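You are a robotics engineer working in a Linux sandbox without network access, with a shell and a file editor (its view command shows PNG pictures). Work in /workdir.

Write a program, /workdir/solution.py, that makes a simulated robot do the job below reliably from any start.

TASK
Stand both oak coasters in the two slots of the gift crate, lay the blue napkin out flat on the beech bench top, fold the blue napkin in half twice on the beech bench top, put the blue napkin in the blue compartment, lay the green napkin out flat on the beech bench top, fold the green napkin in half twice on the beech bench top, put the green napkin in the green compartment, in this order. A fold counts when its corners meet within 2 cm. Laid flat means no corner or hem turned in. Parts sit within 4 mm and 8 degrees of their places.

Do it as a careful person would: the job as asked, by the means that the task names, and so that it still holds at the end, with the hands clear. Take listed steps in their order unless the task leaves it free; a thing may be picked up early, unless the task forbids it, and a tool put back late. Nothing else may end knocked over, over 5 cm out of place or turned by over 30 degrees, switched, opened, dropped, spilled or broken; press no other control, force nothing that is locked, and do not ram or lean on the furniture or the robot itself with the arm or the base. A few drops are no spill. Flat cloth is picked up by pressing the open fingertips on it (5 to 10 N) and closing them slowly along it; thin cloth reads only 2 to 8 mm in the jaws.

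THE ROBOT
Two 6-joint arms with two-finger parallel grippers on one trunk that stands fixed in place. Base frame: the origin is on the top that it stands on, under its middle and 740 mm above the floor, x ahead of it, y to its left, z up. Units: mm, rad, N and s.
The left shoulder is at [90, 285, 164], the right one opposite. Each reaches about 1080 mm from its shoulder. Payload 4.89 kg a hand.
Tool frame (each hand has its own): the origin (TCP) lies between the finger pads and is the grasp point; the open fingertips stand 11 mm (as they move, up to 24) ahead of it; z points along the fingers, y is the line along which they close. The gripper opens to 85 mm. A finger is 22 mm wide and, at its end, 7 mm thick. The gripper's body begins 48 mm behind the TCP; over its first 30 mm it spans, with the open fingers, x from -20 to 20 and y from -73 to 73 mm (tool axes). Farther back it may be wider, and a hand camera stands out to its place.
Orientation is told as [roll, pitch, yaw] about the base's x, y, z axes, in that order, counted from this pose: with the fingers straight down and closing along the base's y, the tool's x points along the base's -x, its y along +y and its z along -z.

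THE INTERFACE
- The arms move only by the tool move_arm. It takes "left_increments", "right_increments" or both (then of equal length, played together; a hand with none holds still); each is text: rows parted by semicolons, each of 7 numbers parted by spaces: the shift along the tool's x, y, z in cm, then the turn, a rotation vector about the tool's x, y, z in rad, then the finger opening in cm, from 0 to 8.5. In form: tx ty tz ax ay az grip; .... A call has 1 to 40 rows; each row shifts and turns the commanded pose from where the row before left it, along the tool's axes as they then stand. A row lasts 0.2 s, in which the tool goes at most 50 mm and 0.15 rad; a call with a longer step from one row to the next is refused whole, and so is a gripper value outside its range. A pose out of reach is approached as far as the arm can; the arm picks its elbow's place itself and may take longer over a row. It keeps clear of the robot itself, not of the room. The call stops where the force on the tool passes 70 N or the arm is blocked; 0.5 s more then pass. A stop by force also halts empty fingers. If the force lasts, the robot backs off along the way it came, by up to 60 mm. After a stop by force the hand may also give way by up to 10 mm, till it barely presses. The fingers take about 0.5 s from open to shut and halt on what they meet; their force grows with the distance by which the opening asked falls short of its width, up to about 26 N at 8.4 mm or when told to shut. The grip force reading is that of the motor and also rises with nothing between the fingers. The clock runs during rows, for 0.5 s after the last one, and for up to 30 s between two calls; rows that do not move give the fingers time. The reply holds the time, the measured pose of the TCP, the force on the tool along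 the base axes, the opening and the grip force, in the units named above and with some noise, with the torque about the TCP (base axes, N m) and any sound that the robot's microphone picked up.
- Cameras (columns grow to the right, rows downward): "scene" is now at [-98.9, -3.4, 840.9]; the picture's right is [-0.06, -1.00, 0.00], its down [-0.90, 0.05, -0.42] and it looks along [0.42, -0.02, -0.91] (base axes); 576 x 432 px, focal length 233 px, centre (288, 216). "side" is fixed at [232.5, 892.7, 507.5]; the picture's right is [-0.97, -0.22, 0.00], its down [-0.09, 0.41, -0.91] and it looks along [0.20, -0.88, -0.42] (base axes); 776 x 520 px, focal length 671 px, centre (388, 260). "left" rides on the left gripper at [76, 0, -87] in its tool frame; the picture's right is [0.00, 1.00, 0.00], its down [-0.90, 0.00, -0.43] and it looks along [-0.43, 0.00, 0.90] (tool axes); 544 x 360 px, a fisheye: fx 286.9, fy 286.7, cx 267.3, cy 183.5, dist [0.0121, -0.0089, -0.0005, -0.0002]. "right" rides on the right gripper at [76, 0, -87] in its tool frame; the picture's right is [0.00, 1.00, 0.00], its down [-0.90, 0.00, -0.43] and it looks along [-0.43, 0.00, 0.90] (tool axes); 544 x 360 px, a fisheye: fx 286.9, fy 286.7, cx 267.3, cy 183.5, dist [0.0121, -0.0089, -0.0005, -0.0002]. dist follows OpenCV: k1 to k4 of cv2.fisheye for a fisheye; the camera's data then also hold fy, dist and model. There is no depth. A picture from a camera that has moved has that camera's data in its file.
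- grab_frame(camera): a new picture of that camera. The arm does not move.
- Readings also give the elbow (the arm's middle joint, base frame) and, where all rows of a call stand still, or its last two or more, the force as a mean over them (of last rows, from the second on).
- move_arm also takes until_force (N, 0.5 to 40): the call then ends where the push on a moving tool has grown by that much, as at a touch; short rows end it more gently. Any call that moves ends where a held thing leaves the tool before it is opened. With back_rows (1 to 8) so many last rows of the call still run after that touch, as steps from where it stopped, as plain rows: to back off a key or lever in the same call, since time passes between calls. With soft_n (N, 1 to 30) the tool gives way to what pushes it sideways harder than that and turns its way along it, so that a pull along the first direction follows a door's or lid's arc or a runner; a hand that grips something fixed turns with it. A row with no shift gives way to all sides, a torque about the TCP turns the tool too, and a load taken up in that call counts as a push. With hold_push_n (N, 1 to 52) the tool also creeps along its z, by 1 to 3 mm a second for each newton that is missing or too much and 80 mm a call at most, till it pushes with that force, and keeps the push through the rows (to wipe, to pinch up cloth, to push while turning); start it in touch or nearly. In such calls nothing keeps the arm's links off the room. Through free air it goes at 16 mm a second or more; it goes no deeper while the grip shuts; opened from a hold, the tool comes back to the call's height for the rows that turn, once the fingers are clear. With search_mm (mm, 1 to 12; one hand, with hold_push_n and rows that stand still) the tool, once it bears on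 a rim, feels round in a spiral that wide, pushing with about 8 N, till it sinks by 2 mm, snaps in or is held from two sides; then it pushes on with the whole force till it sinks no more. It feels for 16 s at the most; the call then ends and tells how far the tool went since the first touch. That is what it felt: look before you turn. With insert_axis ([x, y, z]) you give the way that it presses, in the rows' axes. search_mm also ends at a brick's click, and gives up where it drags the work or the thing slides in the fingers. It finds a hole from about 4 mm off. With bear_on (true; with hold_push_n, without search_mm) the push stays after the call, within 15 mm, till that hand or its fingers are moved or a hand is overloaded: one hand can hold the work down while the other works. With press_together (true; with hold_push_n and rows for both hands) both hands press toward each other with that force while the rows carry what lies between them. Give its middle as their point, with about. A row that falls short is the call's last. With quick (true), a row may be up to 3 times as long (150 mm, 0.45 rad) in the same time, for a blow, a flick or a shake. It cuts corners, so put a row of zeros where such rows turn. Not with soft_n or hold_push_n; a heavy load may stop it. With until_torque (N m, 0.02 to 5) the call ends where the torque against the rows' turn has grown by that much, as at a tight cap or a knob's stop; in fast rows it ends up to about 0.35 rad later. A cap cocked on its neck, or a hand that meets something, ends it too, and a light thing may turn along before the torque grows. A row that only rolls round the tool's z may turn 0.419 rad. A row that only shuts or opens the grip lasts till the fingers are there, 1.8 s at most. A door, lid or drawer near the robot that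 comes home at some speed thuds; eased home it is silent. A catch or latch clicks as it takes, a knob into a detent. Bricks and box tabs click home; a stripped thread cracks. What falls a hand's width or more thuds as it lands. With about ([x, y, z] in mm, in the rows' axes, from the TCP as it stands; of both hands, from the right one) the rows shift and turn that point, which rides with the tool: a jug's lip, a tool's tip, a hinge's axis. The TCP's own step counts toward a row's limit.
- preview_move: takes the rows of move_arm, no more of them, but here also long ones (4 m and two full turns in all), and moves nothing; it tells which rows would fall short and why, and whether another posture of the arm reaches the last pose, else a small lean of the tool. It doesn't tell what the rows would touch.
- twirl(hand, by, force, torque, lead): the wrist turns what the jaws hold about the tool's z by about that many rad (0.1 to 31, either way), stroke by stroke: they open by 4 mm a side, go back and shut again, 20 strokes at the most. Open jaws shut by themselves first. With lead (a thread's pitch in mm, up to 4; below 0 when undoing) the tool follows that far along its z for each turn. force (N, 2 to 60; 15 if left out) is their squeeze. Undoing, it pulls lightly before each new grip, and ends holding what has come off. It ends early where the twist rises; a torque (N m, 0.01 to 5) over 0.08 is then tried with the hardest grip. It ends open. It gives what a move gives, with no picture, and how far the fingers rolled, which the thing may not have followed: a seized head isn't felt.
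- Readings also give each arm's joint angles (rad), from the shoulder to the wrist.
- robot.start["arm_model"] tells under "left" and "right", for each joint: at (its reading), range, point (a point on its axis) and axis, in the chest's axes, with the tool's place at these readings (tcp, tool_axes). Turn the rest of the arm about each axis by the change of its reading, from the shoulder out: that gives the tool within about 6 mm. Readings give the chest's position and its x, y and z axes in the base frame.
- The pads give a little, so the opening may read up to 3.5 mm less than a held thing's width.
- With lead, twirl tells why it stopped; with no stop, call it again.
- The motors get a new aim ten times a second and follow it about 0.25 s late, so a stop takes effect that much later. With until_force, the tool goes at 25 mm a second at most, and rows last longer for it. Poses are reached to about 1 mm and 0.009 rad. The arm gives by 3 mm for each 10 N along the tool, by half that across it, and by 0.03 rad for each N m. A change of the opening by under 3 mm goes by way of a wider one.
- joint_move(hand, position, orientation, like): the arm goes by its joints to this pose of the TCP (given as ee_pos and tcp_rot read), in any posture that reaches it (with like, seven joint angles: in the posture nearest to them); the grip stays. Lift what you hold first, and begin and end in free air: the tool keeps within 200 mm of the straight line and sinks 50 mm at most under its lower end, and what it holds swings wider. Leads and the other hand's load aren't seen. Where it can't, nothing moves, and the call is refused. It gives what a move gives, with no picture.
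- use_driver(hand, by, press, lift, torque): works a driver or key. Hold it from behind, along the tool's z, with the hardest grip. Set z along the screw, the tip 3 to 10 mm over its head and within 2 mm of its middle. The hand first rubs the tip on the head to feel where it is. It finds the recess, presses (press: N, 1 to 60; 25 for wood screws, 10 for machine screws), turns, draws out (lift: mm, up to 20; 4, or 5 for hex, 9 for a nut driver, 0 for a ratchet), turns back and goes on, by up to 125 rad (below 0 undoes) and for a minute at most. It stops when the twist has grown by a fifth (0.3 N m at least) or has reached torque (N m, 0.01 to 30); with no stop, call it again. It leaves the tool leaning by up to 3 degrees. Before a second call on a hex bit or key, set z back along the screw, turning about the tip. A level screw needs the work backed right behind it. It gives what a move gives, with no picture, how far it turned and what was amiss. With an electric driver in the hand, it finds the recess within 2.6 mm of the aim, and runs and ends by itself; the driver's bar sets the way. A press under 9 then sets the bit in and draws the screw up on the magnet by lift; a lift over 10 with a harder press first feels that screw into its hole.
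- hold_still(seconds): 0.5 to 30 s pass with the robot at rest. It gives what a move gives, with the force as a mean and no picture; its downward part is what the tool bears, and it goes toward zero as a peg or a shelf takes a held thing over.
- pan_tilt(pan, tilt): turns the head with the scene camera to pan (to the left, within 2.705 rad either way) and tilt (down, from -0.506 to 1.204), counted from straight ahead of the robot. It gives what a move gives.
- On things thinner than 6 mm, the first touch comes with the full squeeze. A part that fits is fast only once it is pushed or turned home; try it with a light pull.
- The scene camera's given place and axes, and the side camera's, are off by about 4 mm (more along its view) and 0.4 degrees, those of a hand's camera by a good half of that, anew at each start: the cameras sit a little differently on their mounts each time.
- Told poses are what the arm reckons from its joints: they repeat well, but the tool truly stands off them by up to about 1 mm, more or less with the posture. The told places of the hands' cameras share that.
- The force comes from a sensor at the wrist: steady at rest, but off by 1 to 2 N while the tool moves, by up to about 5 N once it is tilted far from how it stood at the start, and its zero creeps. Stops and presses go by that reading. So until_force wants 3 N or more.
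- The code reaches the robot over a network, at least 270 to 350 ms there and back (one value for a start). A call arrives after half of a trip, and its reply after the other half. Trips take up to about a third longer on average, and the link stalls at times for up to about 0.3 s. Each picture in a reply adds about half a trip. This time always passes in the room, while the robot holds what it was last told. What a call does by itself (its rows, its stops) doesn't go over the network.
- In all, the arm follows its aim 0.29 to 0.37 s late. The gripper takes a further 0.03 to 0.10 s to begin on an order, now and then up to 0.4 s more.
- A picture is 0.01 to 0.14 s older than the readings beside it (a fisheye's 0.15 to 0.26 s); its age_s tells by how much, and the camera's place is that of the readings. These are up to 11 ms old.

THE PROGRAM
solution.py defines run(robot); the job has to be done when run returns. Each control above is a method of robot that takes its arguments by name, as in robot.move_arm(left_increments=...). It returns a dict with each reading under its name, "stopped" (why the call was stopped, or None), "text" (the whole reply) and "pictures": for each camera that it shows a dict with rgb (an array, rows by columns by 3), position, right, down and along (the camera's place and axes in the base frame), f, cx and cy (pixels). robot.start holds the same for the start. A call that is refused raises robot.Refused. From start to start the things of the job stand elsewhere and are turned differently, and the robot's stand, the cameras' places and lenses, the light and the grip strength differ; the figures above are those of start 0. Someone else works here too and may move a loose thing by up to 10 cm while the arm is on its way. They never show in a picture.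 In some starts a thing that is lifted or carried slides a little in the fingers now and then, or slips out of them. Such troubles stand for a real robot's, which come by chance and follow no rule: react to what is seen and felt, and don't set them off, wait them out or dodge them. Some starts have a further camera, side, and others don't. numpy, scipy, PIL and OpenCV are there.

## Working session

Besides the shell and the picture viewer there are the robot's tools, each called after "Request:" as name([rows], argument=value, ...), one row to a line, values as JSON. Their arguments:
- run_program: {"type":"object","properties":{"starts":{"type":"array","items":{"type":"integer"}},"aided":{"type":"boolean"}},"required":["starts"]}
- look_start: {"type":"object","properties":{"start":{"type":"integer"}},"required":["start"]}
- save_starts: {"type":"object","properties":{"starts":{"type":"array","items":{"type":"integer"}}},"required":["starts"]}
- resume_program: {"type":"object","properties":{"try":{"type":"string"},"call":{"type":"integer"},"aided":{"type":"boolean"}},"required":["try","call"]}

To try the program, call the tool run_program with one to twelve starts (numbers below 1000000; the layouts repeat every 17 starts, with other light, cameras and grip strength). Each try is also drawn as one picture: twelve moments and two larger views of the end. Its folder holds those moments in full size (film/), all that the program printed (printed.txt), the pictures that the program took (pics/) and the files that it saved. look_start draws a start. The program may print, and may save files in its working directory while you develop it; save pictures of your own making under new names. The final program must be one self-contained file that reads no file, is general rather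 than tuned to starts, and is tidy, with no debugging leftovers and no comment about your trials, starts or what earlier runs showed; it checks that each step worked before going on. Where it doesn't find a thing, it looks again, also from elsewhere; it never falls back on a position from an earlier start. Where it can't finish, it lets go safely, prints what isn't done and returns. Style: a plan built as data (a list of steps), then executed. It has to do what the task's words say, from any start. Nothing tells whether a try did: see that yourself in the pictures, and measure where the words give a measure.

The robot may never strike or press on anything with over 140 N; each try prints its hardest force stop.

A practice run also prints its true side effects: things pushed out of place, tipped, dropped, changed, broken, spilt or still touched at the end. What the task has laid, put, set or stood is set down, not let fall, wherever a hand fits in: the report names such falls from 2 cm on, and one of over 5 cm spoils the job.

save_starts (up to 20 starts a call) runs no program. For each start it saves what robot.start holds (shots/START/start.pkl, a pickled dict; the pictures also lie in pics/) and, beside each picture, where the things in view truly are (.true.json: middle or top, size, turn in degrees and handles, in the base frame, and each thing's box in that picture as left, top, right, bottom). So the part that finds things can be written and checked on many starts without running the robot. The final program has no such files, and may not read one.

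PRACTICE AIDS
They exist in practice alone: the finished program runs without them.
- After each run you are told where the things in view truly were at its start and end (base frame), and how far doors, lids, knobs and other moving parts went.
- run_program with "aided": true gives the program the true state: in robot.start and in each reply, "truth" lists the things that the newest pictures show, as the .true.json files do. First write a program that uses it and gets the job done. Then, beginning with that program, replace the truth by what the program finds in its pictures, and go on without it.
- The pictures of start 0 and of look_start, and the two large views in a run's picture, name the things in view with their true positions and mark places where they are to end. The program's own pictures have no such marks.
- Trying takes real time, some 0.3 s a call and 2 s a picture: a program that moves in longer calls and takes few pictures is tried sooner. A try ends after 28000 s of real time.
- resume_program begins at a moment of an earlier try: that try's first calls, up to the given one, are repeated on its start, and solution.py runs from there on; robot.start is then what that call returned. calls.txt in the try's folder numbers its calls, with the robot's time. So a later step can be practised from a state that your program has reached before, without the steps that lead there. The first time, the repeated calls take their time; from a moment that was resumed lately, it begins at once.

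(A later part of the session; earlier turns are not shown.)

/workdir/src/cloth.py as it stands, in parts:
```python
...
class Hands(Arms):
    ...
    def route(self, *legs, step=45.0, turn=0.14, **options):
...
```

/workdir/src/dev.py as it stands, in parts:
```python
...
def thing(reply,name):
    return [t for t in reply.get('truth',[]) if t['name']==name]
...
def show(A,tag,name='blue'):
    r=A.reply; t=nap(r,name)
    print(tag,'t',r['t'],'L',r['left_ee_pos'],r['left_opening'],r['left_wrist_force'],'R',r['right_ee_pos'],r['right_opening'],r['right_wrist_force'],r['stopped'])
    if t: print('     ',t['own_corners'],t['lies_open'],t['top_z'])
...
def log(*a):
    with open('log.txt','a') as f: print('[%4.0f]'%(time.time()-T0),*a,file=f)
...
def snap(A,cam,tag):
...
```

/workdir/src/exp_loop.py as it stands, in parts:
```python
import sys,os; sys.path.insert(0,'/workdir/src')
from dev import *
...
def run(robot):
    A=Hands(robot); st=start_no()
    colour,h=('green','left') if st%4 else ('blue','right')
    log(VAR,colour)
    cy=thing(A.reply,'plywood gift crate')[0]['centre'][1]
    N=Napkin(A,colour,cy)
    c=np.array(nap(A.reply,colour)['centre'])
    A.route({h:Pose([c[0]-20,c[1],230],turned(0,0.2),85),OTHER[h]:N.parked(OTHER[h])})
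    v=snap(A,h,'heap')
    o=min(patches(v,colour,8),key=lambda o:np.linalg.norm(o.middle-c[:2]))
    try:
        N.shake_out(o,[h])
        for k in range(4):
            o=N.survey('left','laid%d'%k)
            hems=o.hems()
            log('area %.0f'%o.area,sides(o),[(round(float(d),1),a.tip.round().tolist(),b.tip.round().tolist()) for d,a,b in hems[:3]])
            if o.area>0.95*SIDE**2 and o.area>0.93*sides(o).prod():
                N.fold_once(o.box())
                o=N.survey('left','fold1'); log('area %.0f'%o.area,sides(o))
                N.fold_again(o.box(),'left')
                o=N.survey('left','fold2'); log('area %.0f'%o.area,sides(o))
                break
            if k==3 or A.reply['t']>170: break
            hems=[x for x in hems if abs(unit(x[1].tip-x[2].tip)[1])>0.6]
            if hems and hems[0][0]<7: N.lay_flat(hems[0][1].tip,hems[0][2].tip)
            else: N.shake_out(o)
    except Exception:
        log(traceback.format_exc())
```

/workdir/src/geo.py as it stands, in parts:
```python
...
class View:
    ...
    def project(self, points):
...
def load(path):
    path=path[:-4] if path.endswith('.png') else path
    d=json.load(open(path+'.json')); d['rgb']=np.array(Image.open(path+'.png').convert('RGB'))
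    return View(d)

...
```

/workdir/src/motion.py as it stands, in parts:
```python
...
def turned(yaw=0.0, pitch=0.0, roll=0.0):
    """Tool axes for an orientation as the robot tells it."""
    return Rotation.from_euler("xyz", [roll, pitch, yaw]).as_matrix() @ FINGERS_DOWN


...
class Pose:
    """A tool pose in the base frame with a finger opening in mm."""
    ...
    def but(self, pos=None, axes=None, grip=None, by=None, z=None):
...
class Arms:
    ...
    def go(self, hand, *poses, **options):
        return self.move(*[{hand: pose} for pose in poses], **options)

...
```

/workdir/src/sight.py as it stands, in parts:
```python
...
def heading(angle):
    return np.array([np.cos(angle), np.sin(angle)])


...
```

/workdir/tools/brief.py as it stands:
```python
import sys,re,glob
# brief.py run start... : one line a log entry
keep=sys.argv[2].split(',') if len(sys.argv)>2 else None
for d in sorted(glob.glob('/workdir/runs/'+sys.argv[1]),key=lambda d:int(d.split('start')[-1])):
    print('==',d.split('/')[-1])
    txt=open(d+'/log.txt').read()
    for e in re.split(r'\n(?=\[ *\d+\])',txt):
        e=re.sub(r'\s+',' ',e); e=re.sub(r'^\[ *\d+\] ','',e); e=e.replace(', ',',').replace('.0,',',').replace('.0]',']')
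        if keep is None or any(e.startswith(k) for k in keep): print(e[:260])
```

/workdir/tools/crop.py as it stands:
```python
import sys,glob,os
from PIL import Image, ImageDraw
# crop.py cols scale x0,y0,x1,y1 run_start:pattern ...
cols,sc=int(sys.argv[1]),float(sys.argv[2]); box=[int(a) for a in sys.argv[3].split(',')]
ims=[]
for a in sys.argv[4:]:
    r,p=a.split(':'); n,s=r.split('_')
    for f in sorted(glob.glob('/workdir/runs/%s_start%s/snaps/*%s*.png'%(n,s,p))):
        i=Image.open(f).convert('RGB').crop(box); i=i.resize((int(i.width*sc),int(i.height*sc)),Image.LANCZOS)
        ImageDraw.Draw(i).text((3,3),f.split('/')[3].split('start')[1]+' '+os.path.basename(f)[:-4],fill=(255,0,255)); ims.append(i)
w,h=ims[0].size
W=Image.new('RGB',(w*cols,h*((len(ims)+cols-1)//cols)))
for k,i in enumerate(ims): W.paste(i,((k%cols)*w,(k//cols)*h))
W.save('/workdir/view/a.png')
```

View /workdir/view/a.png

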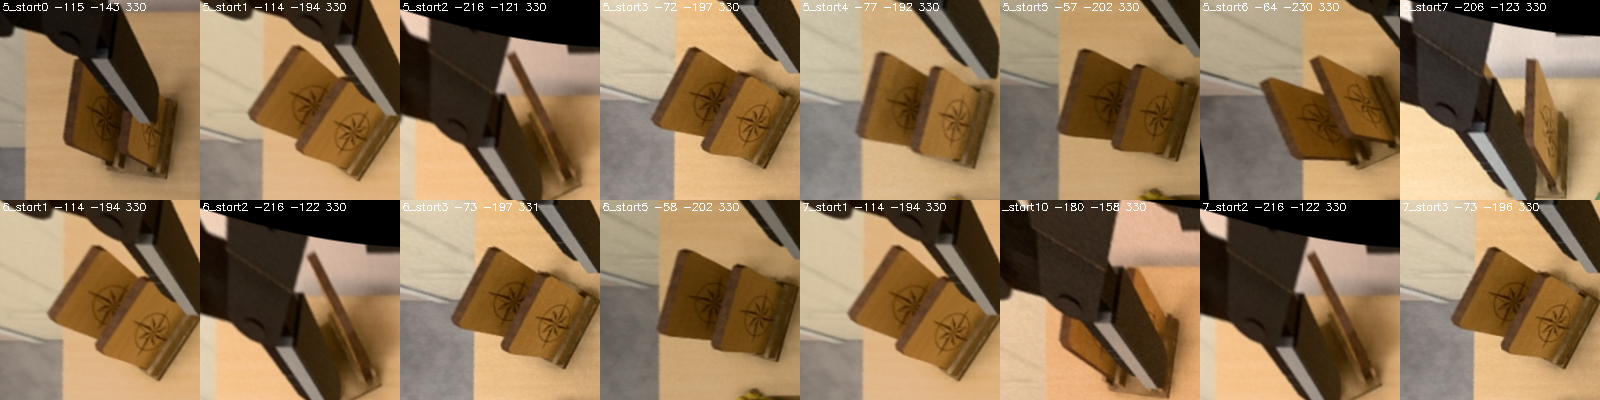

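View /workdir/view/b.png

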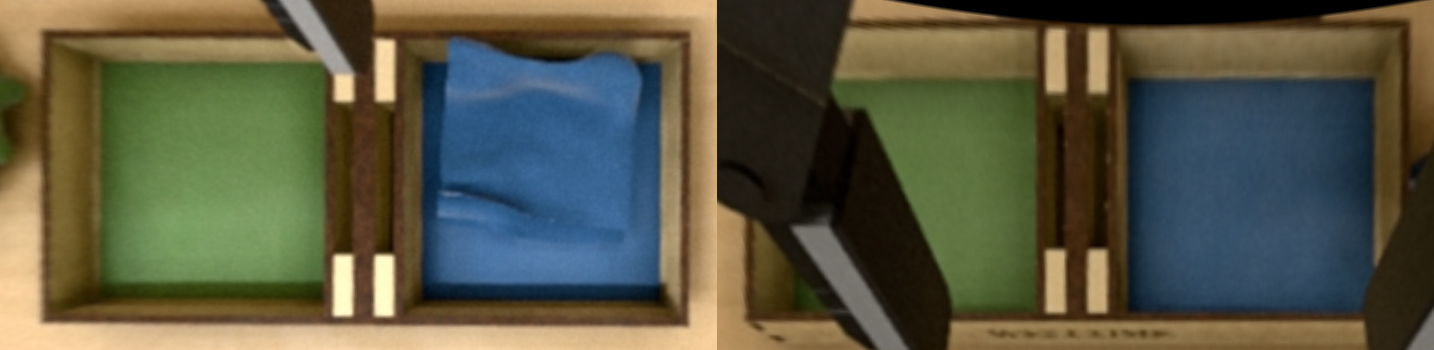

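```bash
cd /workdir; cp solution.py src/exp_015.txt; cat > solution.py <<'EOF'
import sys,os; sys.path.insert(0,'/workdir/src')
from dev import *
from cloth import *
import traceback
def cs(A,tag):
    r=A.reply
    log(tag,'t',r['t'],r['left_ee_pos'],np.round(r['left_tcp_rot'],2),r['left_opening'],r['left_gripper_force'],r['left_wrist_force'],(r['stopped'] or '')[:60],[ [t['centre'],t.get('turn'),t.get('tilt')] for t in r['truth'] if t['name'] in('oak coaster','plywood gift crate','coaster holder')], r['text'][r['text'].find('sound'):][:80] if 'sound' in r['text'] else '')
def run(robot):
    A=Hands(robot)
    log(thing(A.reply,'oak coaster'))
    try:
        A.route({'left':Pose([330,290,300],turned(0,0.2),85),'right':Pose([330,-290,300],turned(0.8),85)})
        snap(A,'scene','all'); snap(A,'left','park')
        cr=np.array(thing(A.reply,'plywood gift crate')[0]['centre'][:2])
        for yaw in (-np.pi,0):
            A.route({'left':Pose([*(cr+heading(yaw)*25),160],turned(yaw),85)} if yaw==0 else {'left':Pose([*(cr+heading(yaw)*25),160],turned(-3.13),85)})
            snap(A,'left','crate'); cs(A,'crate')
        for k in range(2):
            A.route({'left':Pose([520,cr[1]+430,300],turned(0,0.3),85)})
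            snap(A,'left','high'); cs(A,'high')
            def pick():
                c=[t for t in thing(A.reply,'oak coaster') if t['centre'][1]>cr[1]+250]
                c=min(c,key=lambda t:t['centre'][1]); return np.array(c['centre'][:2]),np.radians(c['turn'])
            p,yaw=pick()
            A.route({'left':Pose([*(p+heading(yaw)*30),165],turned(yaw),60)})
            snap(A,'left','close'); cs(A,'close')
            p,yaw=pick()
            g=Pose([*p,96],turned(yaw),36)
            A.route({'left':g.but(z=140)})
            A.go('left',g,step=10,until_force=8)
            A.go('left',g.but(grip=0)); cs(A,'grasp')
            g=g.but(grip=0)
            A.go('left',g.but(z=125),step=10)
            A.route({'left':g.but(z=210)}); cs(A,'lifted')
            cr=np.array(thing(A.reply,'plywood gift crate')[0]['centre'][:2])
            s=Pose([cr[0],cr[1]+[-12.25,12.25][k],210],turned(0),0)
            A.route({'left':s},{'left':s.but(z=140)}); snap(A,'left','over'); cs(A,'over')
            t=thing(A.reply,'plywood gift crate')[0]; cr=np.array(t['centre'][:2])
            s=Pose([cr[0],cr[1]+[-12.25,12.25][k],140],turned(np.radians(t['turn'])),0)
            A.go('left',s); A.go('left',s.but(z=88),step=4,until_force=6); cs(A,'in')
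            s=A.aim['left']
            A.go('left',s.but(grip=17)); A.go('left',s.but(grip=17,z=150),step=12); cs(A,'out')
            A.route({'left':Pose([cr[0]+25,cr[1],175],turned(0),85)}); snap(A,'left','placed'); cs(A,'placed')
    except Exception:
        log(traceback.format_exc()[-400:])
EOF
python3 -c "
import json; print(json.load(open('/workdir/shots/3/pics/000_scene.true.json'))[:1])" | cut -c1-600
```

```text
Traceback (most recent call last):
  File "<string>", line 2, in <module>
    import json; print(json.load(open('/workdir/shots/3/pics/000_scene.true.json'))[:1])
                       ~~~~~~~~~~~~~~~~~~~~~~~~~~~~~~~~~~~~~~~~~~~~~~~~~~~~~~~~~~~~^^^^
KeyError: slice(None, 1, None)
```

```bash
cd /workdir; python3 -c "
import json,glob
d=json.load(open('/workdir/shots/3/pics/000_scene.true.json')); print(d.keys()); print([t for t in d['things'] if 'coaster' in t['name'] or 'crate' in t['name']])
f=glob.glob('runs/011_start5/snaps/*heap*.json')[0]; print([t for t in json.load(open(f))['truth'] if 'coaster' in t['name']][:1])" | cut -c1-1200
```

```text
dict_keys(['time_s', 'things'])
[{'name': 'oak coaster', 'centre': [473.0, 341.0, 53.0], 'size': [90.0, 10.0, 90.0], 'yaw': -27.0, 'tilt': 0, 'foot_top_z': [8.0, 98.0], 'box': [128, 155, 152, 190]}, {'name': 'oak coaster', 'centre': [498.0, 391.0, 53.0], 'size': [90.0, 10.0, 90.0], 'yaw': -27.0, 'tilt': 0, 'foot_top_z': [8.0, 98.0], 'box': [112, 152, 135, 187]}, {'name': 'coaster holder', 'centre': [485.0, 366.0, 12.0], 'size': [110.0, 84.0, 24.0], 'yaw': -27.0, 'tilt': 0, 'foot_top_z': [0.0, 24.0], 'box': [122, 166, 159, 195]}, {'name': 'plywood gift crate', 'centre': [475.0, -125.0, 18.0], 'size': [180.0, 396.0, 36.0], 'yaw': 0.0, 'tilt': 0, 'foot_top_z': [0.0, 36.0], 'box': [216, 115, 334, 183]}]
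[{'name': 'oak coaster', 'centre': [466.0, 464.0, 53.0], 'size': [90.0, 10.0, 90.0], 'yaw': -16.0, 'tilt': 0, 'foot_top_z': [8.0, 98.0]}]
```

```bash
cd /workdir; sed -i "s/t.get('turn')/t.get('yaw')/; s/c\['turn'\]/c['yaw']/; s/t\['turn'\]/t['yaw']/" solution.py; grep -n "turn'" solution.py
```

```text
(no output)
```

Request:
run_program(starts=[19,23,25,27,29,30,32,33], aided=true)

```text
start 19: the program ran to its end; ended at 78 s after 41 calls; force stops 0; side effects: none; picture: runs/016_start19/film.png
truly, at the start (base frame, mm): oak coaster middle [637.0, 383.0, 53.0], turned 27.0 degrees; oak coaster middle [612.0, 433.0, 53.0], turned 27.0 degrees; blue napkin middle [455.0, -279.0, 21.0], its own corners [[453.0, -302.0, 1.0], [528.0, -297.0, 2.0], [520.0, -264.0, 9.0], [360.0, -245.0, 1.0]], 23% lying open; beech bench top top [325.0, -25.0, 0.0], turned -90.0 degrees; blue compartment top [475.0, -133.0, 6.0], turned 0.0 degrees; green napkin middle [486.0, 285.0, 21.0], its own corners [[488.0, 272.0, 1.0], [562.0, 284.0, 2.0], [543.0, 269.0, 22.0], [405.0, 280.0, 2.0]], 19% lying open; green compartment top [475.0, 83.0, 6.0], turned 0.0 degrees; coaster holder middle [625.0, 408.0, 12.0], turned 27.0 degrees; plywood gift crate middle [475.0, -25.0, 18.0], turned 0.0 degrees; yellow t-shirt middle [271.0, 400.0, 33.0], its own corners (two of the hem, then the upper outer ends) [[306.0, 487.0, 2.0], [179.0, 386.0, 2.0], [253.0, 363.0, 1.0], [357.0, 439.0, 1.0]], the middle of its top edge [317.0, 329.0, 10.0], 21% lying open
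truly, at the end (base frame, mm): oak coaster middle [476.0, -37.0, 51.0], turned 0.0 degrees; oak coaster middle [475.0, -12.0, 51.0], turned 0.0 degrees; blue napkin middle [455.0, -279.0, 21.0], its own corners [[453.0, -302.0, 1.0], [528.0, -297.0, 2.0], [520.0, -264.0, 9.0], [360.0, -245.0, 1.0]], 23% lying open; beech bench top top [325.0, -25.0, 0.0], turned -90.0 degrees; blue compartment top [475.0, -133.0, 6.0], turned 0.0 degrees; green napkin middle [486.0, 285.0, 21.0], its own corners [[488.0, 272.0, 1.0], [562.0, 284.0, 2.0], [543.0, 269.0, 22.0], [405.0, 280.0, 2.0]], 19% lying open; green compartment top [475.0, 83.0, 6.0], turned 0.0 degrees; plywood gift crate middle [475.0, -25.0, 18.0], turned 0.0 degrees; red t-shirt middle [270.0, -451.0, 34.0], its own corners (two of the hem, then the upper outer ends) [[357.0, -486.0, 2.0], [258.0, -359.0, 2.0], [233.0, -434.0, 1.0], [309.0, -537.0, 1.0]], the middle of its top edge [200.0, -497.0, 10.0], 21% lying open; folded teal t-shirt middle [522.0, -516.0, 30.0], turned -90.0 degrees; folded teal t-shirt middle [525.0, -514.0, 10.0], turned -91.0 degrees
truly, parts that move: light switch rocker turns from -7 (shut) to 7 (open) degrees: 7 at the start, 7 to 7 on the way, 7 at the end; door lever turns from 0 (shut) to 40 (open) degrees: -0 at the start, -0 to -0 on the way, -0 at the end

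start 23: the program ran to its end; ended at 78 s after 41 calls; force stops 0; side effects: none; picture: runs/016_start23/film.png
truly, at the start (base frame, mm): oak coaster middle [492.0, 460.0, 53.0], turned 24.0 degrees; oak coaster middle [469.0, 512.0, 53.0], turned 24.0 degrees; blue napkin middle [455.0, -279.0, 21.0], its own corners [[453.0, -302.0, 1.0], [528.0, -297.0, 2.0], [520.0, -264.0, 9.0], [360.0, -245.0, 1.0]], 23% lying open; beech bench top top [325.0, -25.0, 0.0], turned -90.0 degrees; blue compartment top [475.0, -133.0, 6.0], turned 0.0 degrees; green napkin middle [494.0, 255.0, 18.0], its own corners [[499.0, 240.0, 1.0], [571.0, 270.0, 2.0], [562.0, 234.0, 27.0], [448.0, 218.0, 8.0]], 18% lying open; green compartment top [475.0, 83.0, 6.0], turned 0.0 degrees; plywood gift crate middle [475.0, -25.0, 18.0], turned 0.0 degrees; yellow t-shirt middle [271.0, 400.0, 33.0], its own corners (two of the hem, then the upper outer ends) [[306.0, 487.0, 2.0], [179.0, 386.0, 2.0], [253.0, 363.0, 1.0], [357.0, 439.0, 1.0]], the middle of its top edge [317.0, 330.0, 10.0], 21% lying open; coaster holder middle [481.0, 486.0, 12.0], turned 24.0 degrees; folded teal t-shirt middle [522.0, -516.0, 30.0], turned -90.0 degrees; folded teal t-shirt middle [525.0, -514.0, 10.0], turned -91.0 degrees; red t-shirt middle [270.0, -451.0, 34.0], its own corners (two of the hem, then the upper outer ends) [[357.0, -486.0, 2.0], [258.0, -359.0, 2.0], [233.0, -434.0, 1.0], [309.0, -537.0, 1.0]], the middle of its top edge [200.0, -497.0, 10.0], 21% lying open
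truly, at the end (base frame, mm): oak coaster middle [473.0, -37.0, 51.0], turned 0.0 degrees; oak coaster middle [474.0, -13.0, 51.0], turned 0.0 degrees; blue napkin middle [455.0, -279.0, 21.0], its own corners [[453.0, -302.0, 1.0], [528.0, -297.0, 2.0], [520.0, -264.0, 9.0], [360.0, -245.0, 1.0]], 23% lying open; beech bench top top [325.0, -25.0, 0.0], turned -90.0 degrees; blue compartment top [475.0, -133.0, 6.0], turned 0.0 degrees; green napkin middle [494.0, 255.0, 18.0], its own corners [[499.0, 240.0, 1.0], [571.0, 270.0, 2.0], [562.0, 234.0, 27.0], [448.0, 218.0, 8.0]], 18% lying open; green compartment top [475.0, 83.0, 6.0], turned 0.0 degrees; plywood gift crate middle [475.0, -25.0, 18.0], turned 0.0 degrees; red t-shirt middle [270.0, -451.0, 34.0], its own corners (two of the hem, then the upper outer ends) [[357.0, -486.0, 2.0], [258.0, -359.0, 2.0], [233.0, -434.0, 1.0], [309.0, -537.0, 1.0]], the middle of its top edge [200.0, -497.0, 10.0], 21% lying open; folded teal t-shirt middle [522.0, -516.0, 30.0], turned -90.0 degrees; folded teal t-shirt middle [525.0, -514.0, 10.0], turned -91.0 degrees
truly, parts that move: door lever turns from 0 (shut) to 40 (open) degrees: -0 at the start, -0 to -0 on the way, -0 at the end

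start 25: the program ran to its end; ended at 74 s after 41 calls; force stops 0; side effects: none; picture: runs/016_start25/film.png
truly, at the start (base frame, mm): oak coaster middle [510.0, 306.0, 53.0], turned 0.0 degrees; oak coaster middle [511.0, 362.0, 53.0], turned 0.0 degrees; blue napkin middle [455.0, -379.0, 21.0], its own corners [[453.0, -402.0, 1.0], [528.0, -397.0, 2.0], [520.0, -364.0, 9.0], [360.0, -345.0, 1.0]], 23% lying open; beech bench top top [325.0, -125.0, 0.0], turned -90.0 degrees; blue compartment top [475.0, -233.0, 6.0], turned 0.0 degrees; green napkin middle [479.0, 169.0, 22.0], its own corners [[479.0, 156.0, 2.0], [544.0, 190.0, 21.0], [539.0, 153.0, 41.0], [401.0, 159.0, 3.0]], 17% lying open; green compartment top [475.0, -17.0, 6.0], turned 0.0 degrees; light switch rocker middle [736.0, 200.0, 403.0], turned to 7.0 degrees (shut -7.0, open 7.0); plywood gift crate middle [475.0, -125.0, 18.0], turned 0.0 degrees; coaster holder middle [510.0, 334.0, 12.0], turned 0.0 degrees; yellow t-shirt middle [271.0, 300.0, 33.0], its own corners (two of the hem, then the upper outer ends) [[306.0, 387.0, 2.0], [179.0, 286.0, 2.0], [253.0, 263.0, 1.0], [357.0, 339.0, 1.0]], the middle of its top edge [317.0, 229.0, 10.0], 21% lying open; folded teal t-shirt middle [522.0, -616.0, 30.0], turned -90.0 degrees; folded teal t-shirt middle [525.0, -614.0, 10.0], turned -91.0 degrees
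truly, at the end (base frame, mm): oak coaster middle [475.0, -138.0, 51.0], turned 0.0 degrees; oak coaster middle [473.0, -112.0, 51.0], turned 0.0 degrees; blue napkin middle [455.0, -379.0, 21.0], its own corners [[453.0, -402.0, 1.0], [528.0, -397.0, 2.0], [520.0, -364.0, 9.0], [360.0, -345.0, 1.0]], 23% lying open; beech bench top top [325.0, -125.0, 0.0], turned -90.0 degrees; blue compartment top [475.0, -233.0, 6.0], turned 0.0 degrees; green napkin middle [479.0, 169.0, 22.0], its own corners [[479.0, 156.0, 2.0], [544.0, 190.0, 21.0], [539.0, 153.0, 41.0], [401.0, 159.0, 3.0]], 17% lying open; green compartment top [475.0, -17.0, 6.0], turned 0.0 degrees; plywood gift crate middle [475.0, -125.0, 18.0], turned 0.0 degrees; red t-shirt middle [270.0, -551.0, 34.0], its own corners (two of the hem, then the upper outer ends) [[357.0, -586.0, 2.0], [258.0, -459.0, 2.0], [233.0, -534.0, 1.0], [309.0, -637.0, 1.0]], the middle of its top edge [200.0, -597.0, 10.0], 21% lying open
truly, parts that move: light switch rocker turns from -7 (shut) to 7 (open) degrees: 7 at the start, 7 to 7 on the way, 7 at the end; door lever turns from 0 (shut) to 40 (open) degrees: -0 at the start, -0 to -0 on the way, -0 at the end

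start 27: the program ran to its end; ended at 77 s after 41 calls; force stops 0; side effects: none; picture: runs/016_start27/film.png
truly, at the start (base frame, mm): oak coaster middle [592.0, 317.0, 53.0], turned -8.0 degrees; oak coaster middle [599.0, 372.0, 53.0], turned -8.0 degrees; blue napkin middle [455.0, -378.0, 21.0], its own corners [[453.0, -402.0, 1.0], [529.0, -397.0, 2.0], [520.0, -364.0, 9.0], [360.0, -345.0, 1.0]], 23% lying open; beech bench top top [325.0, -125.0, 0.0], turned -90.0 degrees; blue compartment top [475.0, -233.0, 6.0], turned 0.0 degrees; green napkin middle [494.0, 186.0, 22.0], its own corners [[496.0, 163.0, 4.0], [579.0, 159.0, 1.0], [552.0, 153.0, 52.0], [403.0, 256.0, 1.0]], 22% lying open; green compartment top [475.0, -17.0, 6.0], turned 0.0 degrees; light switch rocker middle [735.0, 200.0, 403.0], turned to 7.0 degrees (shut -7.0, open 7.0); coaster holder middle [596.0, 345.0, 12.0], turned -8.0 degrees; plywood gift crate middle [475.0, -125.0, 18.0], turned 0.0 degrees; yellow t-shirt middle [270.0, 300.0, 33.0], its own corners (two of the hem, then the upper outer ends) [[306.0, 387.0, 2.0], [179.0, 286.0, 2.0], [253.0, 263.0, 1.0], [357.0, 339.0, 1.0]], the middle of its top edge [317.0, 230.0, 10.0], 21% lying open; folded teal t-shirt middle [522.0, -616.0, 30.0], turned -89.0 degrees; folded teal t-shirt middle [525.0, -614.0, 10.0], turned -91.0 degrees
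truly, at the end (base frame, mm): oak coaster middle [475.0, -137.0, 51.0], turned 0.0 degrees; oak coaster middle [475.0, -113.0, 51.0], turned 0.0 degrees; blue napkin middle [455.0, -378.0, 21.0], its own corners [[453.0, -402.0, 1.0], [529.0, -397.0, 2.0], [520.0, -364.0, 9.0], [360.0, -345.0, 1.0]], 23% lying open; beech bench top top [325.0, -125.0, 0.0], turned -90.0 degrees; blue compartment top [475.0, -233.0, 6.0], turned 0.0 degrees; green napkin middle [494.0, 186.0, 22.0], its own corners [[496.0, 163.0, 4.0], [579.0, 159.0, 1.0], [552.0, 153.0, 52.0], [403.0, 256.0, 1.0]], 22% lying open; green compartment top [475.0, -17.0, 6.0], turned 0.0 degrees; plywood gift crate middle [475.0, -125.0, 18.0], turned 0.0 degrees; red t-shirt middle [270.0, -551.0, 34.0], its own corners (two of the hem, then the upper outer ends) [[357.0, -586.0, 2.0], [258.0, -459.0, 2.0], [233.0, -534.0, 1.0], [309.0, -637.0, 1.0]], the middle of its top edge [200.0, -597.0, 10.0], 21% lying open
truly, parts that move: light switch rocker turns from -7 (shut) to 7 (open) degrees: 7 at the start, 7 to 7 on the way, 7 at the end; door lever turns from 0 (shut) to 40 (open) degrees: -0 at the start, -0 to -0 on the way, -0 at the end

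start 29: the program ran to its end; ended at 73 s after 41 calls; force stops 0; side effects: none; picture: runs/016_start29/film.png
truly, at the start (base frame, mm): oak coaster middle [457.0, 336.0, 53.0], turned 4.0 degrees; oak coaster middle [453.0, 391.0, 53.0], turned 4.0 degrees; blue napkin middle [455.0, -379.0, 21.0], its own corners [[453.0, -402.0, 1.0], [528.0, -397.0, 2.0], [520.0, -364.0, 9.0], [360.0, -345.0, 1.0]], 23% lying open; beech bench top top [325.0, -125.0, 0.0], turned -90.0 degrees; blue compartment top [475.0, -233.0, 6.0], turned 0.0 degrees; green napkin middle [457.0, 177.0, 19.0], its own corners [[486.0, 165.0, 1.0], [541.0, 153.0, 20.0], [522.0, 159.0, 40.0], [357.0, 215.0, 1.0]], 20% lying open; green compartment top [475.0, -17.0, 6.0], turned 0.0 degrees; plywood gift crate middle [475.0, -125.0, 18.0], turned 0.0 degrees; folded teal t-shirt middle [522.0, -616.0, 30.0], turned -90.0 degrees; folded teal t-shirt middle [525.0, -614.0, 10.0], turned -91.0 degrees; red t-shirt middle [270.0, -551.0, 34.0], its own corners (two of the hem, then the upper outer ends) [[357.0, -586.0, 2.0], [258.0, -459.0, 2.0], [233.0, -534.0, 1.0], [309.0, -637.0, 1.0]], the middle of its top edge [200.0, -597.0, 10.0], 21% lying open; coaster holder middle [455.0, 364.0, 12.0], turned 4.0 degrees
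truly, at the end (base frame, mm): oak coaster middle [476.0, -137.0, 51.0], turned 0.0 degrees; oak coaster middle [476.0, -112.0, 51.0], turned 0.0 degrees; blue napkin middle [455.0, -379.0, 21.0], its own corners [[453.0, -402.0, 1.0], [528.0, -397.0, 2.0], [520.0, -364.0, 9.0], [360.0, -345.0, 1.0]], 23% lying open; beech bench top top [325.0, -125.0, 0.0], turned -90.0 degrees; blue compartment top [475.0, -233.0, 6.0], turned 0.0 degrees; green napkin middle [457.0, 177.0, 19.0], its own corners [[486.0, 165.0, 1.0], [541.0, 153.0, 20.0], [522.0, 159.0, 40.0], [357.0, 215.0, 1.0]], 20% lying open; green compartment top [475.0, -17.0, 6.0], turned 0.0 degrees; plywood gift crate middle [475.0, -125.0, 18.0], turned 0.0 degrees; red t-shirt middle [270.0, -551.0, 34.0], its own corners (two of the hem, then the upper outer ends) [[357.0, -586.0, 2.0], [258.0, -459.0, 2.0], [233.0, -534.0, 1.0], [309.0, -637.0, 1.0]], the middle of its top edge [200.0, -597.0, 10.0], 21% lying open
truly, parts that move: light switch rocker turns from -7 (shut) to 7 (open) degrees: 7 at the start, 7 to 7 on the way, 7 at the end; door lever turns from 0 (shut) to 40 (open) degrees: -0 at the start, -0 to -0 on the way, -0 at the end

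start 30: the program ran to its end; ended at 83 s after 41 calls; force stops 0; side effects: none; picture: runs/016_start30/film.png
truly, at the start (base frame, mm): oak coaster middle [597.0, 323.0, 53.0], turned 32.0 degrees; oak coaster middle [567.0, 371.0, 53.0], turned 32.0 degrees; blue napkin middle [455.0, -379.0, 21.0], its own corners [[453.0, -402.0, 1.0], [528.0, -397.0, 2.0], [520.0, -364.0, 9.0], [360.0, -345.0, 1.0]], 23% lying open; beech bench top top [325.0, -125.0, 0.0], turned -90.0 degrees; blue compartment top [475.0, -233.0, 6.0], turned 0.0 degrees; green napkin middle [484.0, 156.0, 19.0], its own corners [[474.0, 151.0, 1.0], [578.0, 165.0, 2.0], [534.0, 169.0, 29.0], [357.0, 148.0, 1.0]], 24% lying open; green compartment top [475.0, -17.0, 6.0], turned 0.0 degrees; light switch rocker middle [736.0, 200.0, 403.0], turned to 7.0 degrees (shut -7.0, open 7.0); folded teal t-shirt middle [522.0, -616.0, 30.0], turned -90.0 degrees; coaster holder middle [582.0, 347.0, 12.0], turned 32.0 degrees; folded teal t-shirt middle [525.0, -614.0, 10.0], turned -91.0 degrees; yellow t-shirt middle [271.0, 300.0, 33.0], its own corners (two of the hem, then the upper outer ends) [[306.0, 387.0, 2.0], [179.0, 286.0, 2.0], [253.0, 263.0, 1.0], [357.0, 339.0, 1.0]], the middle of its top edge [317.0, 229.0, 10.0], 21% lying open
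truly, at the end (base frame, mm): oak coaster middle [475.0, -137.0, 51.0], turned 0.0 degrees; oak coaster middle [567.0, 372.0, 53.0], turned 32.0 degrees; blue napkin middle [455.0, -379.0, 21.0], its own corners [[453.0, -402.0, 1.0], [528.0, -397.0, 2.0], [520.0, -364.0, 9.0], [360.0, -345.0, 1.0]], 23% lying open; beech bench top top [325.0, -125.0, 0.0], turned -90.0 degrees; blue compartment top [475.0, -233.0, 6.0], turned 0.0 degrees; green napkin middle [484.0, 156.0, 19.0], its own corners [[474.0, 151.0, 1.0], [578.0, 165.0, 2.0], [534.0, 169.0, 29.0], [357.0, 148.0, 1.0]], 24% lying open; green compartment top [475.0, -17.0, 6.0], turned 0.0 degrees; plywood gift crate middle [475.0, -125.0, 18.0], turned 0.0 degrees; red t-shirt middle [270.0, -551.0, 34.0], its own corners (two of the hem, then the upper outer ends) [[357.0, -586.0, 2.0], [258.0, -459.0, 2.0], [233.0, -534.0, 1.0], [309.0, -637.0, 1.0]], the middle of its top edge [200.0, -597.0, 10.0], 21% lying open
truly, parts that move: light switch rocker turns from -7 (shut) to 7 (open) degrees: 7 at the start, 7 to 7 on the way, 7 at the end; door lever turns from 0 (shut) to 40 (open) degrees: -0 at the start, -0 to -0 on the way, -0 at the end

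start 32: the program ran to its end; ended at 34 s after 16 calls; force stops 0; side effects: gift coaster0 is still touched; picture: runs/016_start32/film.png
truly, at the start (base frame, mm): oak coaster middle [435.0, 515.0, 53.0], turned 6.0 degrees; oak coaster middle [429.0, 571.0, 53.0], turned 6.0 degrees; blue napkin middle [455.0, -229.0, 21.0], its own corners [[453.0, -252.0, 1.0], [528.0, -247.0, 2.0], [520.0, -214.0, 9.0], [360.0, -195.0, 1.0]], 23% lying open; beech bench top top [325.0, 25.0, 0.0], turned -90.0 degrees; blue compartment top [475.0, -83.0, 6.0], turned 0.0 degrees; green napkin middle [485.0, 292.0, 19.0], its own corners [[486.0, 286.0, 1.0], [585.0, 287.0, 3.0], [528.0, 288.0, 51.0], [377.0, 304.0, 1.0]], 20% lying open; green compartment top [475.0, 133.0, 6.0], turned 0.0 degrees; door lever middle [772.0, 761.0, 281.0], turned to -0.0 degrees (shut 0.0, open 40.0); plywood gift crate middle [475.0, 25.0, 18.0], turned 0.0 degrees; door middle [772.0, 1050.0, 259.0], turned to 0.0 degrees (shut 0.0, open 100.0); coaster holder middle [432.0, 543.0, 12.0], turned 6.0 degrees
truly, at the end (base frame, mm): oak coaster middle [435.0, 515.0, 167.0], turned 6.0 degrees; oak coaster middle [429.0, 571.0, 53.0], turned 6.0 degrees; blue napkin middle [455.0, -229.0, 21.0], its own corners [[453.0, -252.0, 1.0], [528.0, -247.0, 2.0], [520.0, -214.0, 9.0], [360.0, -195.0, 1.0]], 23% lying open; beech bench top top [325.0, 25.0, 0.0], turned -90.0 degrees; blue compartment top [475.0, -83.0, 6.0], turned 0.0 degrees; green napkin middle [485.0, 292.0, 19.0], its own corners [[486.0, 286.0, 1.0], [585.0, 287.0, 3.0], [528.0, 288.0, 51.0], [377.0, 304.0, 1.0]], 20% lying open; green compartment top [475.0, 133.0, 6.0], turned 0.0 degrees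; coaster holder middle [432.0, 543.0, 12.0], turned 6.0 degrees; yellow t-shirt middle [270.0, 451.0, 33.0], its own corners (two of the hem, then the upper outer ends) [[306.0, 537.0, 2.0], [179.0, 437.0, 2.0], [253.0, 413.0, 1.0], [357.0, 489.0, 1.0]], the middle of its top edge [317.0, 380.0, 11.0], 21% lying open; red t-shirt middle [270.0, -401.0, 34.0], its own corners (two of the hem, then the upper outer ends) [[357.0, -436.0, 2.0], [258.0, -309.0, 2.0], [233.0, -384.0, 1.0], [309.0, -487.0, 1.0]], the middle of its top edge [200.0, -447.0, 10.0], 21% lying open; folded teal t-shirt middle [522.0, -466.0, 30.0], turned -90.0 degrees; folded teal t-shirt middle [525.0, -464.0, 10.0], turned -91.0 degrees; light switch rocker middle [736.0, 350.0, 403.0], turned to 7.0 degrees (shut -7.0, open 7.0); door lever middle [772.0, 761.0, 281.0], turned to -0.0 degrees (shut 0.0, open 40.0)
truly, parts that move: door lever turns from 0 (shut) to 40 (open) degrees: -0 at the start, -0 to -0 on the way, -0 at the end; door turns from 0 (shut) to 100 (open) degrees: 0 at the start, 0 to 0 on the way, 0 at the end; light switch rocker turns from -7 (shut) to 7 (open) degrees: 7 at the start, 7 to 7 on the way, 7 at the end

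start 33: the program ran to its end; ended at 79 s after 41 calls; force stops 0; side effects: none; picture: runs/016_start33/film.png
truly, at the start (base frame, mm): oak coaster middle [509.0, 346.0, 53.0], turned -32.0 degrees; oak coaster middle [539.0, 394.0, 53.0], turned -32.0 degrees; blue napkin middle [455.0, -379.0, 21.0], its own corners [[453.0, -402.0, 1.0], [528.0, -397.0, 2.0], [520.0, -364.0, 9.0], [360.0, -345.0, 1.0]], 23% lying open; beech bench top top [325.0, -125.0, 0.0], turned -90.0 degrees; blue compartment top [475.0, -233.0, 6.0], turned 0.0 degrees; green napkin middle [505.0, 160.0, 17.0], its own corners [[509.0, 146.0, 4.0], [587.0, 143.0, 1.0], [554.0, 157.0, 63.0], [383.0, 180.0, 1.0]], 25% lying open; green compartment top [475.0, -17.0, 6.0], turned 0.0 degrees; light switch rocker middle [736.0, 200.0, 403.0], turned to 7.0 degrees (shut -7.0, open 7.0); plywood gift crate middle [475.0, -125.0, 18.0], turned 0.0 degrees; coaster holder middle [524.0, 370.0, 12.0], turned -32.0 degrees; yellow t-shirt middle [271.0, 300.0, 33.0], its own corners (two of the hem, then the upper outer ends) [[306.0, 387.0, 2.0], [179.0, 286.0, 2.0], [253.0, 263.0, 1.0], [357.0, 339.0, 1.0]], the middle of its top edge [317.0, 229.0, 10.0], 21% lying open
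truly, at the end (base frame, mm): oak coaster middle [475.0, -137.0, 51.0], turned 0.0 degrees; oak coaster middle [476.0, -113.0, 51.0], turned 0.0 degrees; blue napkin middle [455.0, -379.0, 21.0], its own corners [[453.0, -402.0, 1.0], [528.0, -397.0, 2.0], [520.0, -364.0, 9.0], [360.0, -345.0, 1.0]], 23% lying open; beech bench top top [325.0, -125.0, 0.0], turned -90.0 degrees; blue compartment top [475.0, -233.0, 6.0], turned 0.0 degrees; green napkin middle [505.0, 160.0, 17.0], its own corners [[509.0, 146.0, 4.0], [587.0, 143.0, 1.0], [554.0, 157.0, 63.0], [383.0, 180.0, 1.0]], 25% lying open; green compartment top [475.0, -17.0, 6.0], turned 0.0 degrees; plywood gift crate middle [475.0, -125.0, 18.0], turned 0.0 degrees; red t-shirt middle [270.0, -551.0, 34.0], its own corners (two of the hem, then the upper outer ends) [[357.0, -586.0, 2.0], [258.0, -459.0, 2.0], [233.0, -534.0, 1.0], [309.0, -637.0, 1.0]], the middle of its top edge [200.0, -597.0, 10.0], 21% lying open
truly, parts that move: light switch rocker turns from -7 (shut) to 7 (open) degrees: 7 at the start, 7 to 7 on the way, 7 at the end; door lever turns from 0 (shut) to 40 (open) degrees: -0 at the start, -0 to -0 on the way, -0 at the end
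```

```bash
cd /workdir; python3 tools/brief.py '016_start30' | tail -11 | cut -c1-260; python3 tools/brief.py '016_start32' | tail -2 | cut -c1-300;  python3 tools/brief.py '016_start25' grasp,lifted,in,out | cut -c1-200; python3 tools/crop.py 4 0.75 0,0,544,360 016_25:park 016_25:crate 016_25:high 016_25:close 016_25:over 016_25:placed 016_30:close 016_30:over 016_32:high
```

```text
in t 44.1 [475.5,-137.5,94.3] [ 0. -0. 0.] 10.0 29.9 [0.3,-0.1,0.6] stopped in row 13 (left hand): the force on the tool changed [[[475,-137,51],0,0],[[567,371,53],32,0],[[475,-125,18],0,0]] 
out t 47.8 [475.5,-137.1,149.4] [ 0. -0. 0.] 16.6 0.1 [0.5,0.2,-0.3] [[[475,-137,51],0,0],[[567,371,53],32,0],[[475,-125,18],0,0]] 
placed t 49.5 [499.7,-124.6,174.2] [0. 0. 0.] 85.1 0.0 [0.3,-0.4,-0.3] [[[475,-137,51],0,0],[[567,371,53],32,0],[[475,-125,18],0,0]] 
high t 53.4 [520.2,305.4,299.5] [0. 0.3 0. ] 85.1 0.1 [-0.5,-0.2,0.1] [[[475,-137,51],0,0],[[567,371,53],32,0],[[582,347,12],32,0],[[475,-125,18],0,0]] 
close t 57.2 [592.4,387.3,163.4] [0. 0. 0.6] 59.9 0.0 [-0.3,-0.2,-0.2] [[[475,-137,51],0,0],[[567,371,53],32,0],[[582,347,12],32,0],[[475,-125,18],0,0]] 
grasp t 64.0 [566.6,371.4,95.7] [0. 0. 0.6] 10.0 30.3 [0.4,-0.9,0.7] [[[475,-137,51],0,0],[[567,372,53],32,0],[[582,347,12],32,0],[[475,-125,18],0,0]] 
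lifted t 66.7 [566.7,371.4,124] [0. 0. 0.6] 0.0 22.5 [-0.1,0.2,-0.2] stopped in row 1 (left hand): the held thing left the tool; [[[475,-137,51],0,0],[[567,372,53],32,0],[[582,348,12],32,0],[[475,-125,18],0,0]] 
over t 71.0 [475.2,-113.1,140.2] [0. 0. 0.] 0.0 22.9 [0.6,0.3,0.2] [[[475,-137,51],0,0],[[567,372,53],32,0],[[475,-125,18],0,0]] 
in t 76.7 [475.2,-113.1,88.1] [-0. 0. 0.] 0.0 23.2 [0.2,0,0] [[[475,-137,51],0,0],[[567,372,53],32,0],[[475,-125,18],0,0]] 
out t 80.6 [474.7,-112.7,149.9] [-0. 0. 0.] 16.6 0.1 [0.4,-0.1,-0.3] [[[475,-137,51],0,0],[[567,372,53],32,0],[[475,-125,18],0,0]] 
placed t 82.2 [499.7,-125.5,173.9] [-0. 0. 0.] 85.1 0.0 [-0.4,0.6,-0.2] [[[475,-137,51],0,0],[[567,372,53],32,0],[[475,-125,18],0,0]] 
lifted t 34.1 [434.2,515.3,210.3] [-0. 0. 0.1] 10.0 32.3 [-0.2,-0.3,-1] [[[435,515,167],6,0],[[429,571,53],6,0],[[432,543,12],6,0]] 
Traceback (most recent call last): File "solution.py",line 35,in run cr=np.array(thing(A.reply,'plywood gift crate')[0]['centre'][:2]) ~~~~~~~~~~~~~~~~~~~~~~~~~~~~~~~~~~~^^^ IndexError: list index out of range 
== 016_start25
grasp t 29.0 [509.6,305.9,95.6] [-0. 0. 0.] 9.9 28.7 [-0.1,0.4,-0.3] [[[510,305,53],0,0],[[510,362,53],0,0],[[510,334,12],0,0],[[475,-125,18],0,0]] 
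lifted t 32.1 [508.8,305.9,209.7] [-0. 0. 0.] 9.9 28.9 [0,0.3,-1.6] [[[510,305,167],0,0],[[510,362,53],0,0],[[510,334,12],0,0],[[475,-125,18],0,0]] 
in t 40.0 [474.6,-137.9,123.7] [-0. 0. 0.] 9.9 29.1 [0.1,0.2,0.3] stopped in row 6 (left hand): the force on the tool changed [[[475,-139,81],0,0],[[510,362,53],0,0],[[475,-125,18],0,0]] 
out t 43.0 [474.8,-137.9,149.7] [-0. -0. 0.] 16.6 0.0 [0.2,0.6,-0.7] [[[475,-137,51],0,0],[[510,362,53],0,0],[[475,-125,18],0,0]] 
grasp t 57.4 [511.7,362.4,97.1] [-0. 0. 0.] 9.9 28.7 [-0.3,1,-0.2] [[[475,-138,51],0,0],[[510,362,53],0,0],[[510,334,12],0,0],[[475,-125,18],0,0]] 
lifted t 60.5 [511.3,362.2,211] [-0. 0. 0.] 9.9 28.8 [0.2,0.4,-0.9] [[[475,-138,51],0,0],[[510,362,167],0,0],[[510,334,12],0,0],[[475,-125,18],0,0]] 
in t 68.6 [475.3,-113.1,125.2] [0. 0. 0.] 9.9 28.5 [0.3,0.3,0.4] stopped in row 6 (left hand): the force on the tool changed [[[475,-138,51],0,0],[[473,-114,81],0,0],[[475,-125,18],0,0]] 
out t 71.8 [475.2,-112.9,150.3] [ 0. -0. 0.] 16.6 0.1 [-0.1,0.5,-0.5] [[[475,-138,51],0,0],[[473,-112,51],0,0],[[475,-125,18],0,0]] 
```

View /workdir/view/a.png

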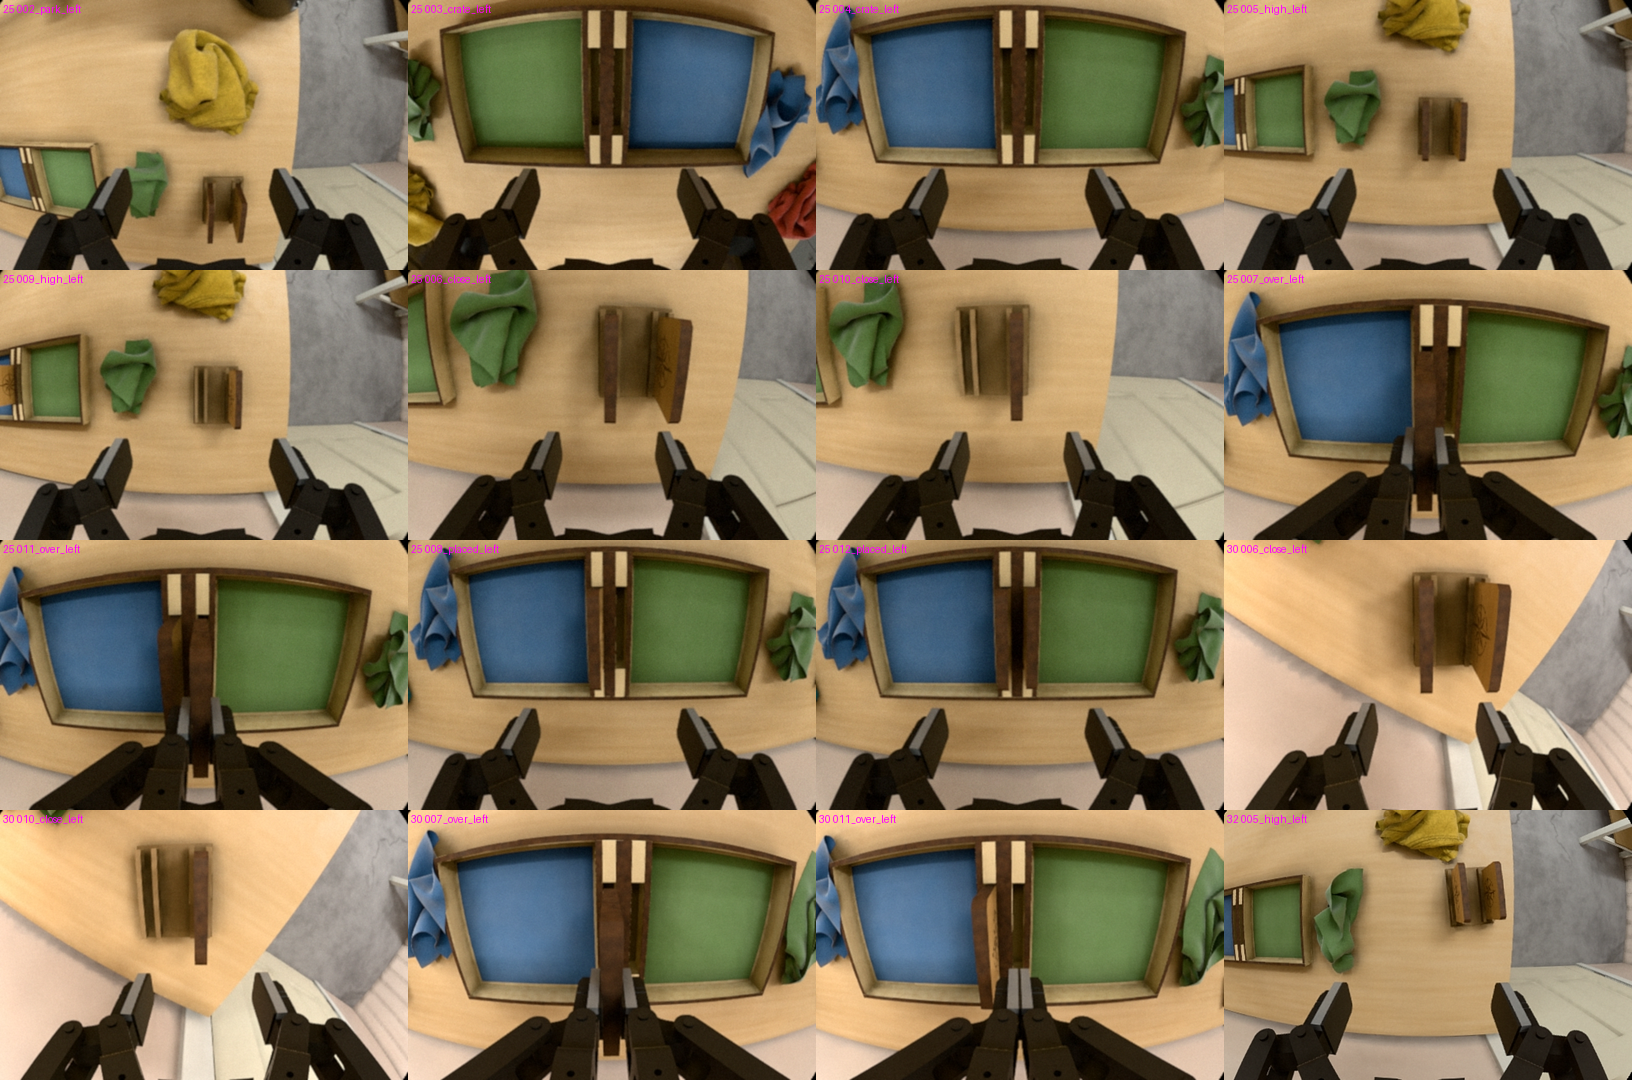

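```bash
cd /workdir
cp solution.py src/exp_016.txt
python3 - <<'EOF'
import sys,json,glob; sys.path.insert(0,'/workdir/src')
from sight import *
np.set_printoptions(precision=2,suppress=True,linewidth=200)
def samp(v,pts):
    p=v.project(np.array(pts)).round().astype(int); return v.rgb[p[:,1],p[:,0]].astype(float).mean(0)
for f in sorted(glob.glob('/workdir/runs/016*/snaps/006_close_left.png')):
    v=load(f); T=json.load(open(f[:-4]+'.json'))['truth']
    cs=sorted([t for t in T if t['name']=='oak coaster'],key=lambda t:t['centre'][1])
    c=np.array(cs[0]['centre']); a=np.radians(cs[0]['yaw']); u=np.r_[heading(a),0]; n=np.r_[heading(a+np.pi/2),0]
    s=np.linspace(-30,30,9)[:,None]
    top=samp(v,c+u*s+[0,0,45]); face=samp(v,c+n*51+u*s+[0,0,35]); hold=samp(v,c+n*28+u*s+[0,0,-45]); bench=samp(v,c-n*45+u*s+[0,0,-53])
    med=np.median(v.rgb.reshape(-1,3),0)
    def ft(x):
        l=np.log(x+4)-np.log(bench+4); return np.array([l[1],l[0]-l[1],l[2]-l[1]])
    print(f.split('/')[3],top.round(),bench.round(),med,'top',ft(top),'face',ft(face),'hold',ft(hold),'finger',ft(v.rgb[330:340,120:140].reshape(-1,3).mean(0)))
EOF
```

```text
016_start19 [87. 56. 38.] [160. 122.  81.] [192. 161. 136.] top [-0.74  0.15  0.03] face [-0.55  0.22 -0.9 ] hold [-1.01  0.14 -0.71] finger [-1.96  0.18 -0.3 ]
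016_start23 [83. 58. 44.] [181. 148. 109.] [189. 162. 133.] top [-0.9   0.16  0.05] face [-0.57  0.2  -0.56] hold [-1.09  0.14 -0.46] finger [-2.12  0.12  0.13]
016_start25 [73. 48. 27.] [167. 134.  89.] [155. 130.  95.] top [-0.97  0.18 -0.14] face [-0.75  0.21 -0.95] hold [-0.78  0.08 -0.34] finger [-0.75 -0.04  0.19]
016_start27 [79. 47. 23.] [168. 126.  78.] [170. 133.  99.] top [-0.93  0.19 -0.18] face [-0.44  0.14 -0.62] hold [-0.81  0.09 -0.46] finger [-1.02 -0.    0.1 ]
016_start29 [107.  75.  53.] [227. 183. 129.] [216. 177. 133.] top [-0.86  0.13  0.02] face [-0.61  0.18 -0.51] hold [-0.86  0.09 -0.28] finger [-1.69  0.08 -0.17]
016_start30 [93. 61. 37.] [180. 140.  90.] [208. 172. 133.] top [-0.79  0.15 -0.03] face [-0.54  0.19 -0.72] hold [-1.05  0.13 -0.81] finger [-1.7   0.06 -0.25]
016_start32 [72. 48. 27.] [163. 132.  88.] [156. 132. 100.] top [-0.96  0.17 -0.12] face [-0.55  0.17 -0.67] hold [-0.72  0.07 -0.27] finger [-1.71  0.09 -0.24]
016_start33 [98. 64. 31.] [201. 151.  98.] [197. 148.  99.] top [-0.83  0.13 -0.25] face [-0.94  0.18 -0.14] hold [-0.68  0.06 -0.22] finger [-1.51  0.08 -0.42]
```

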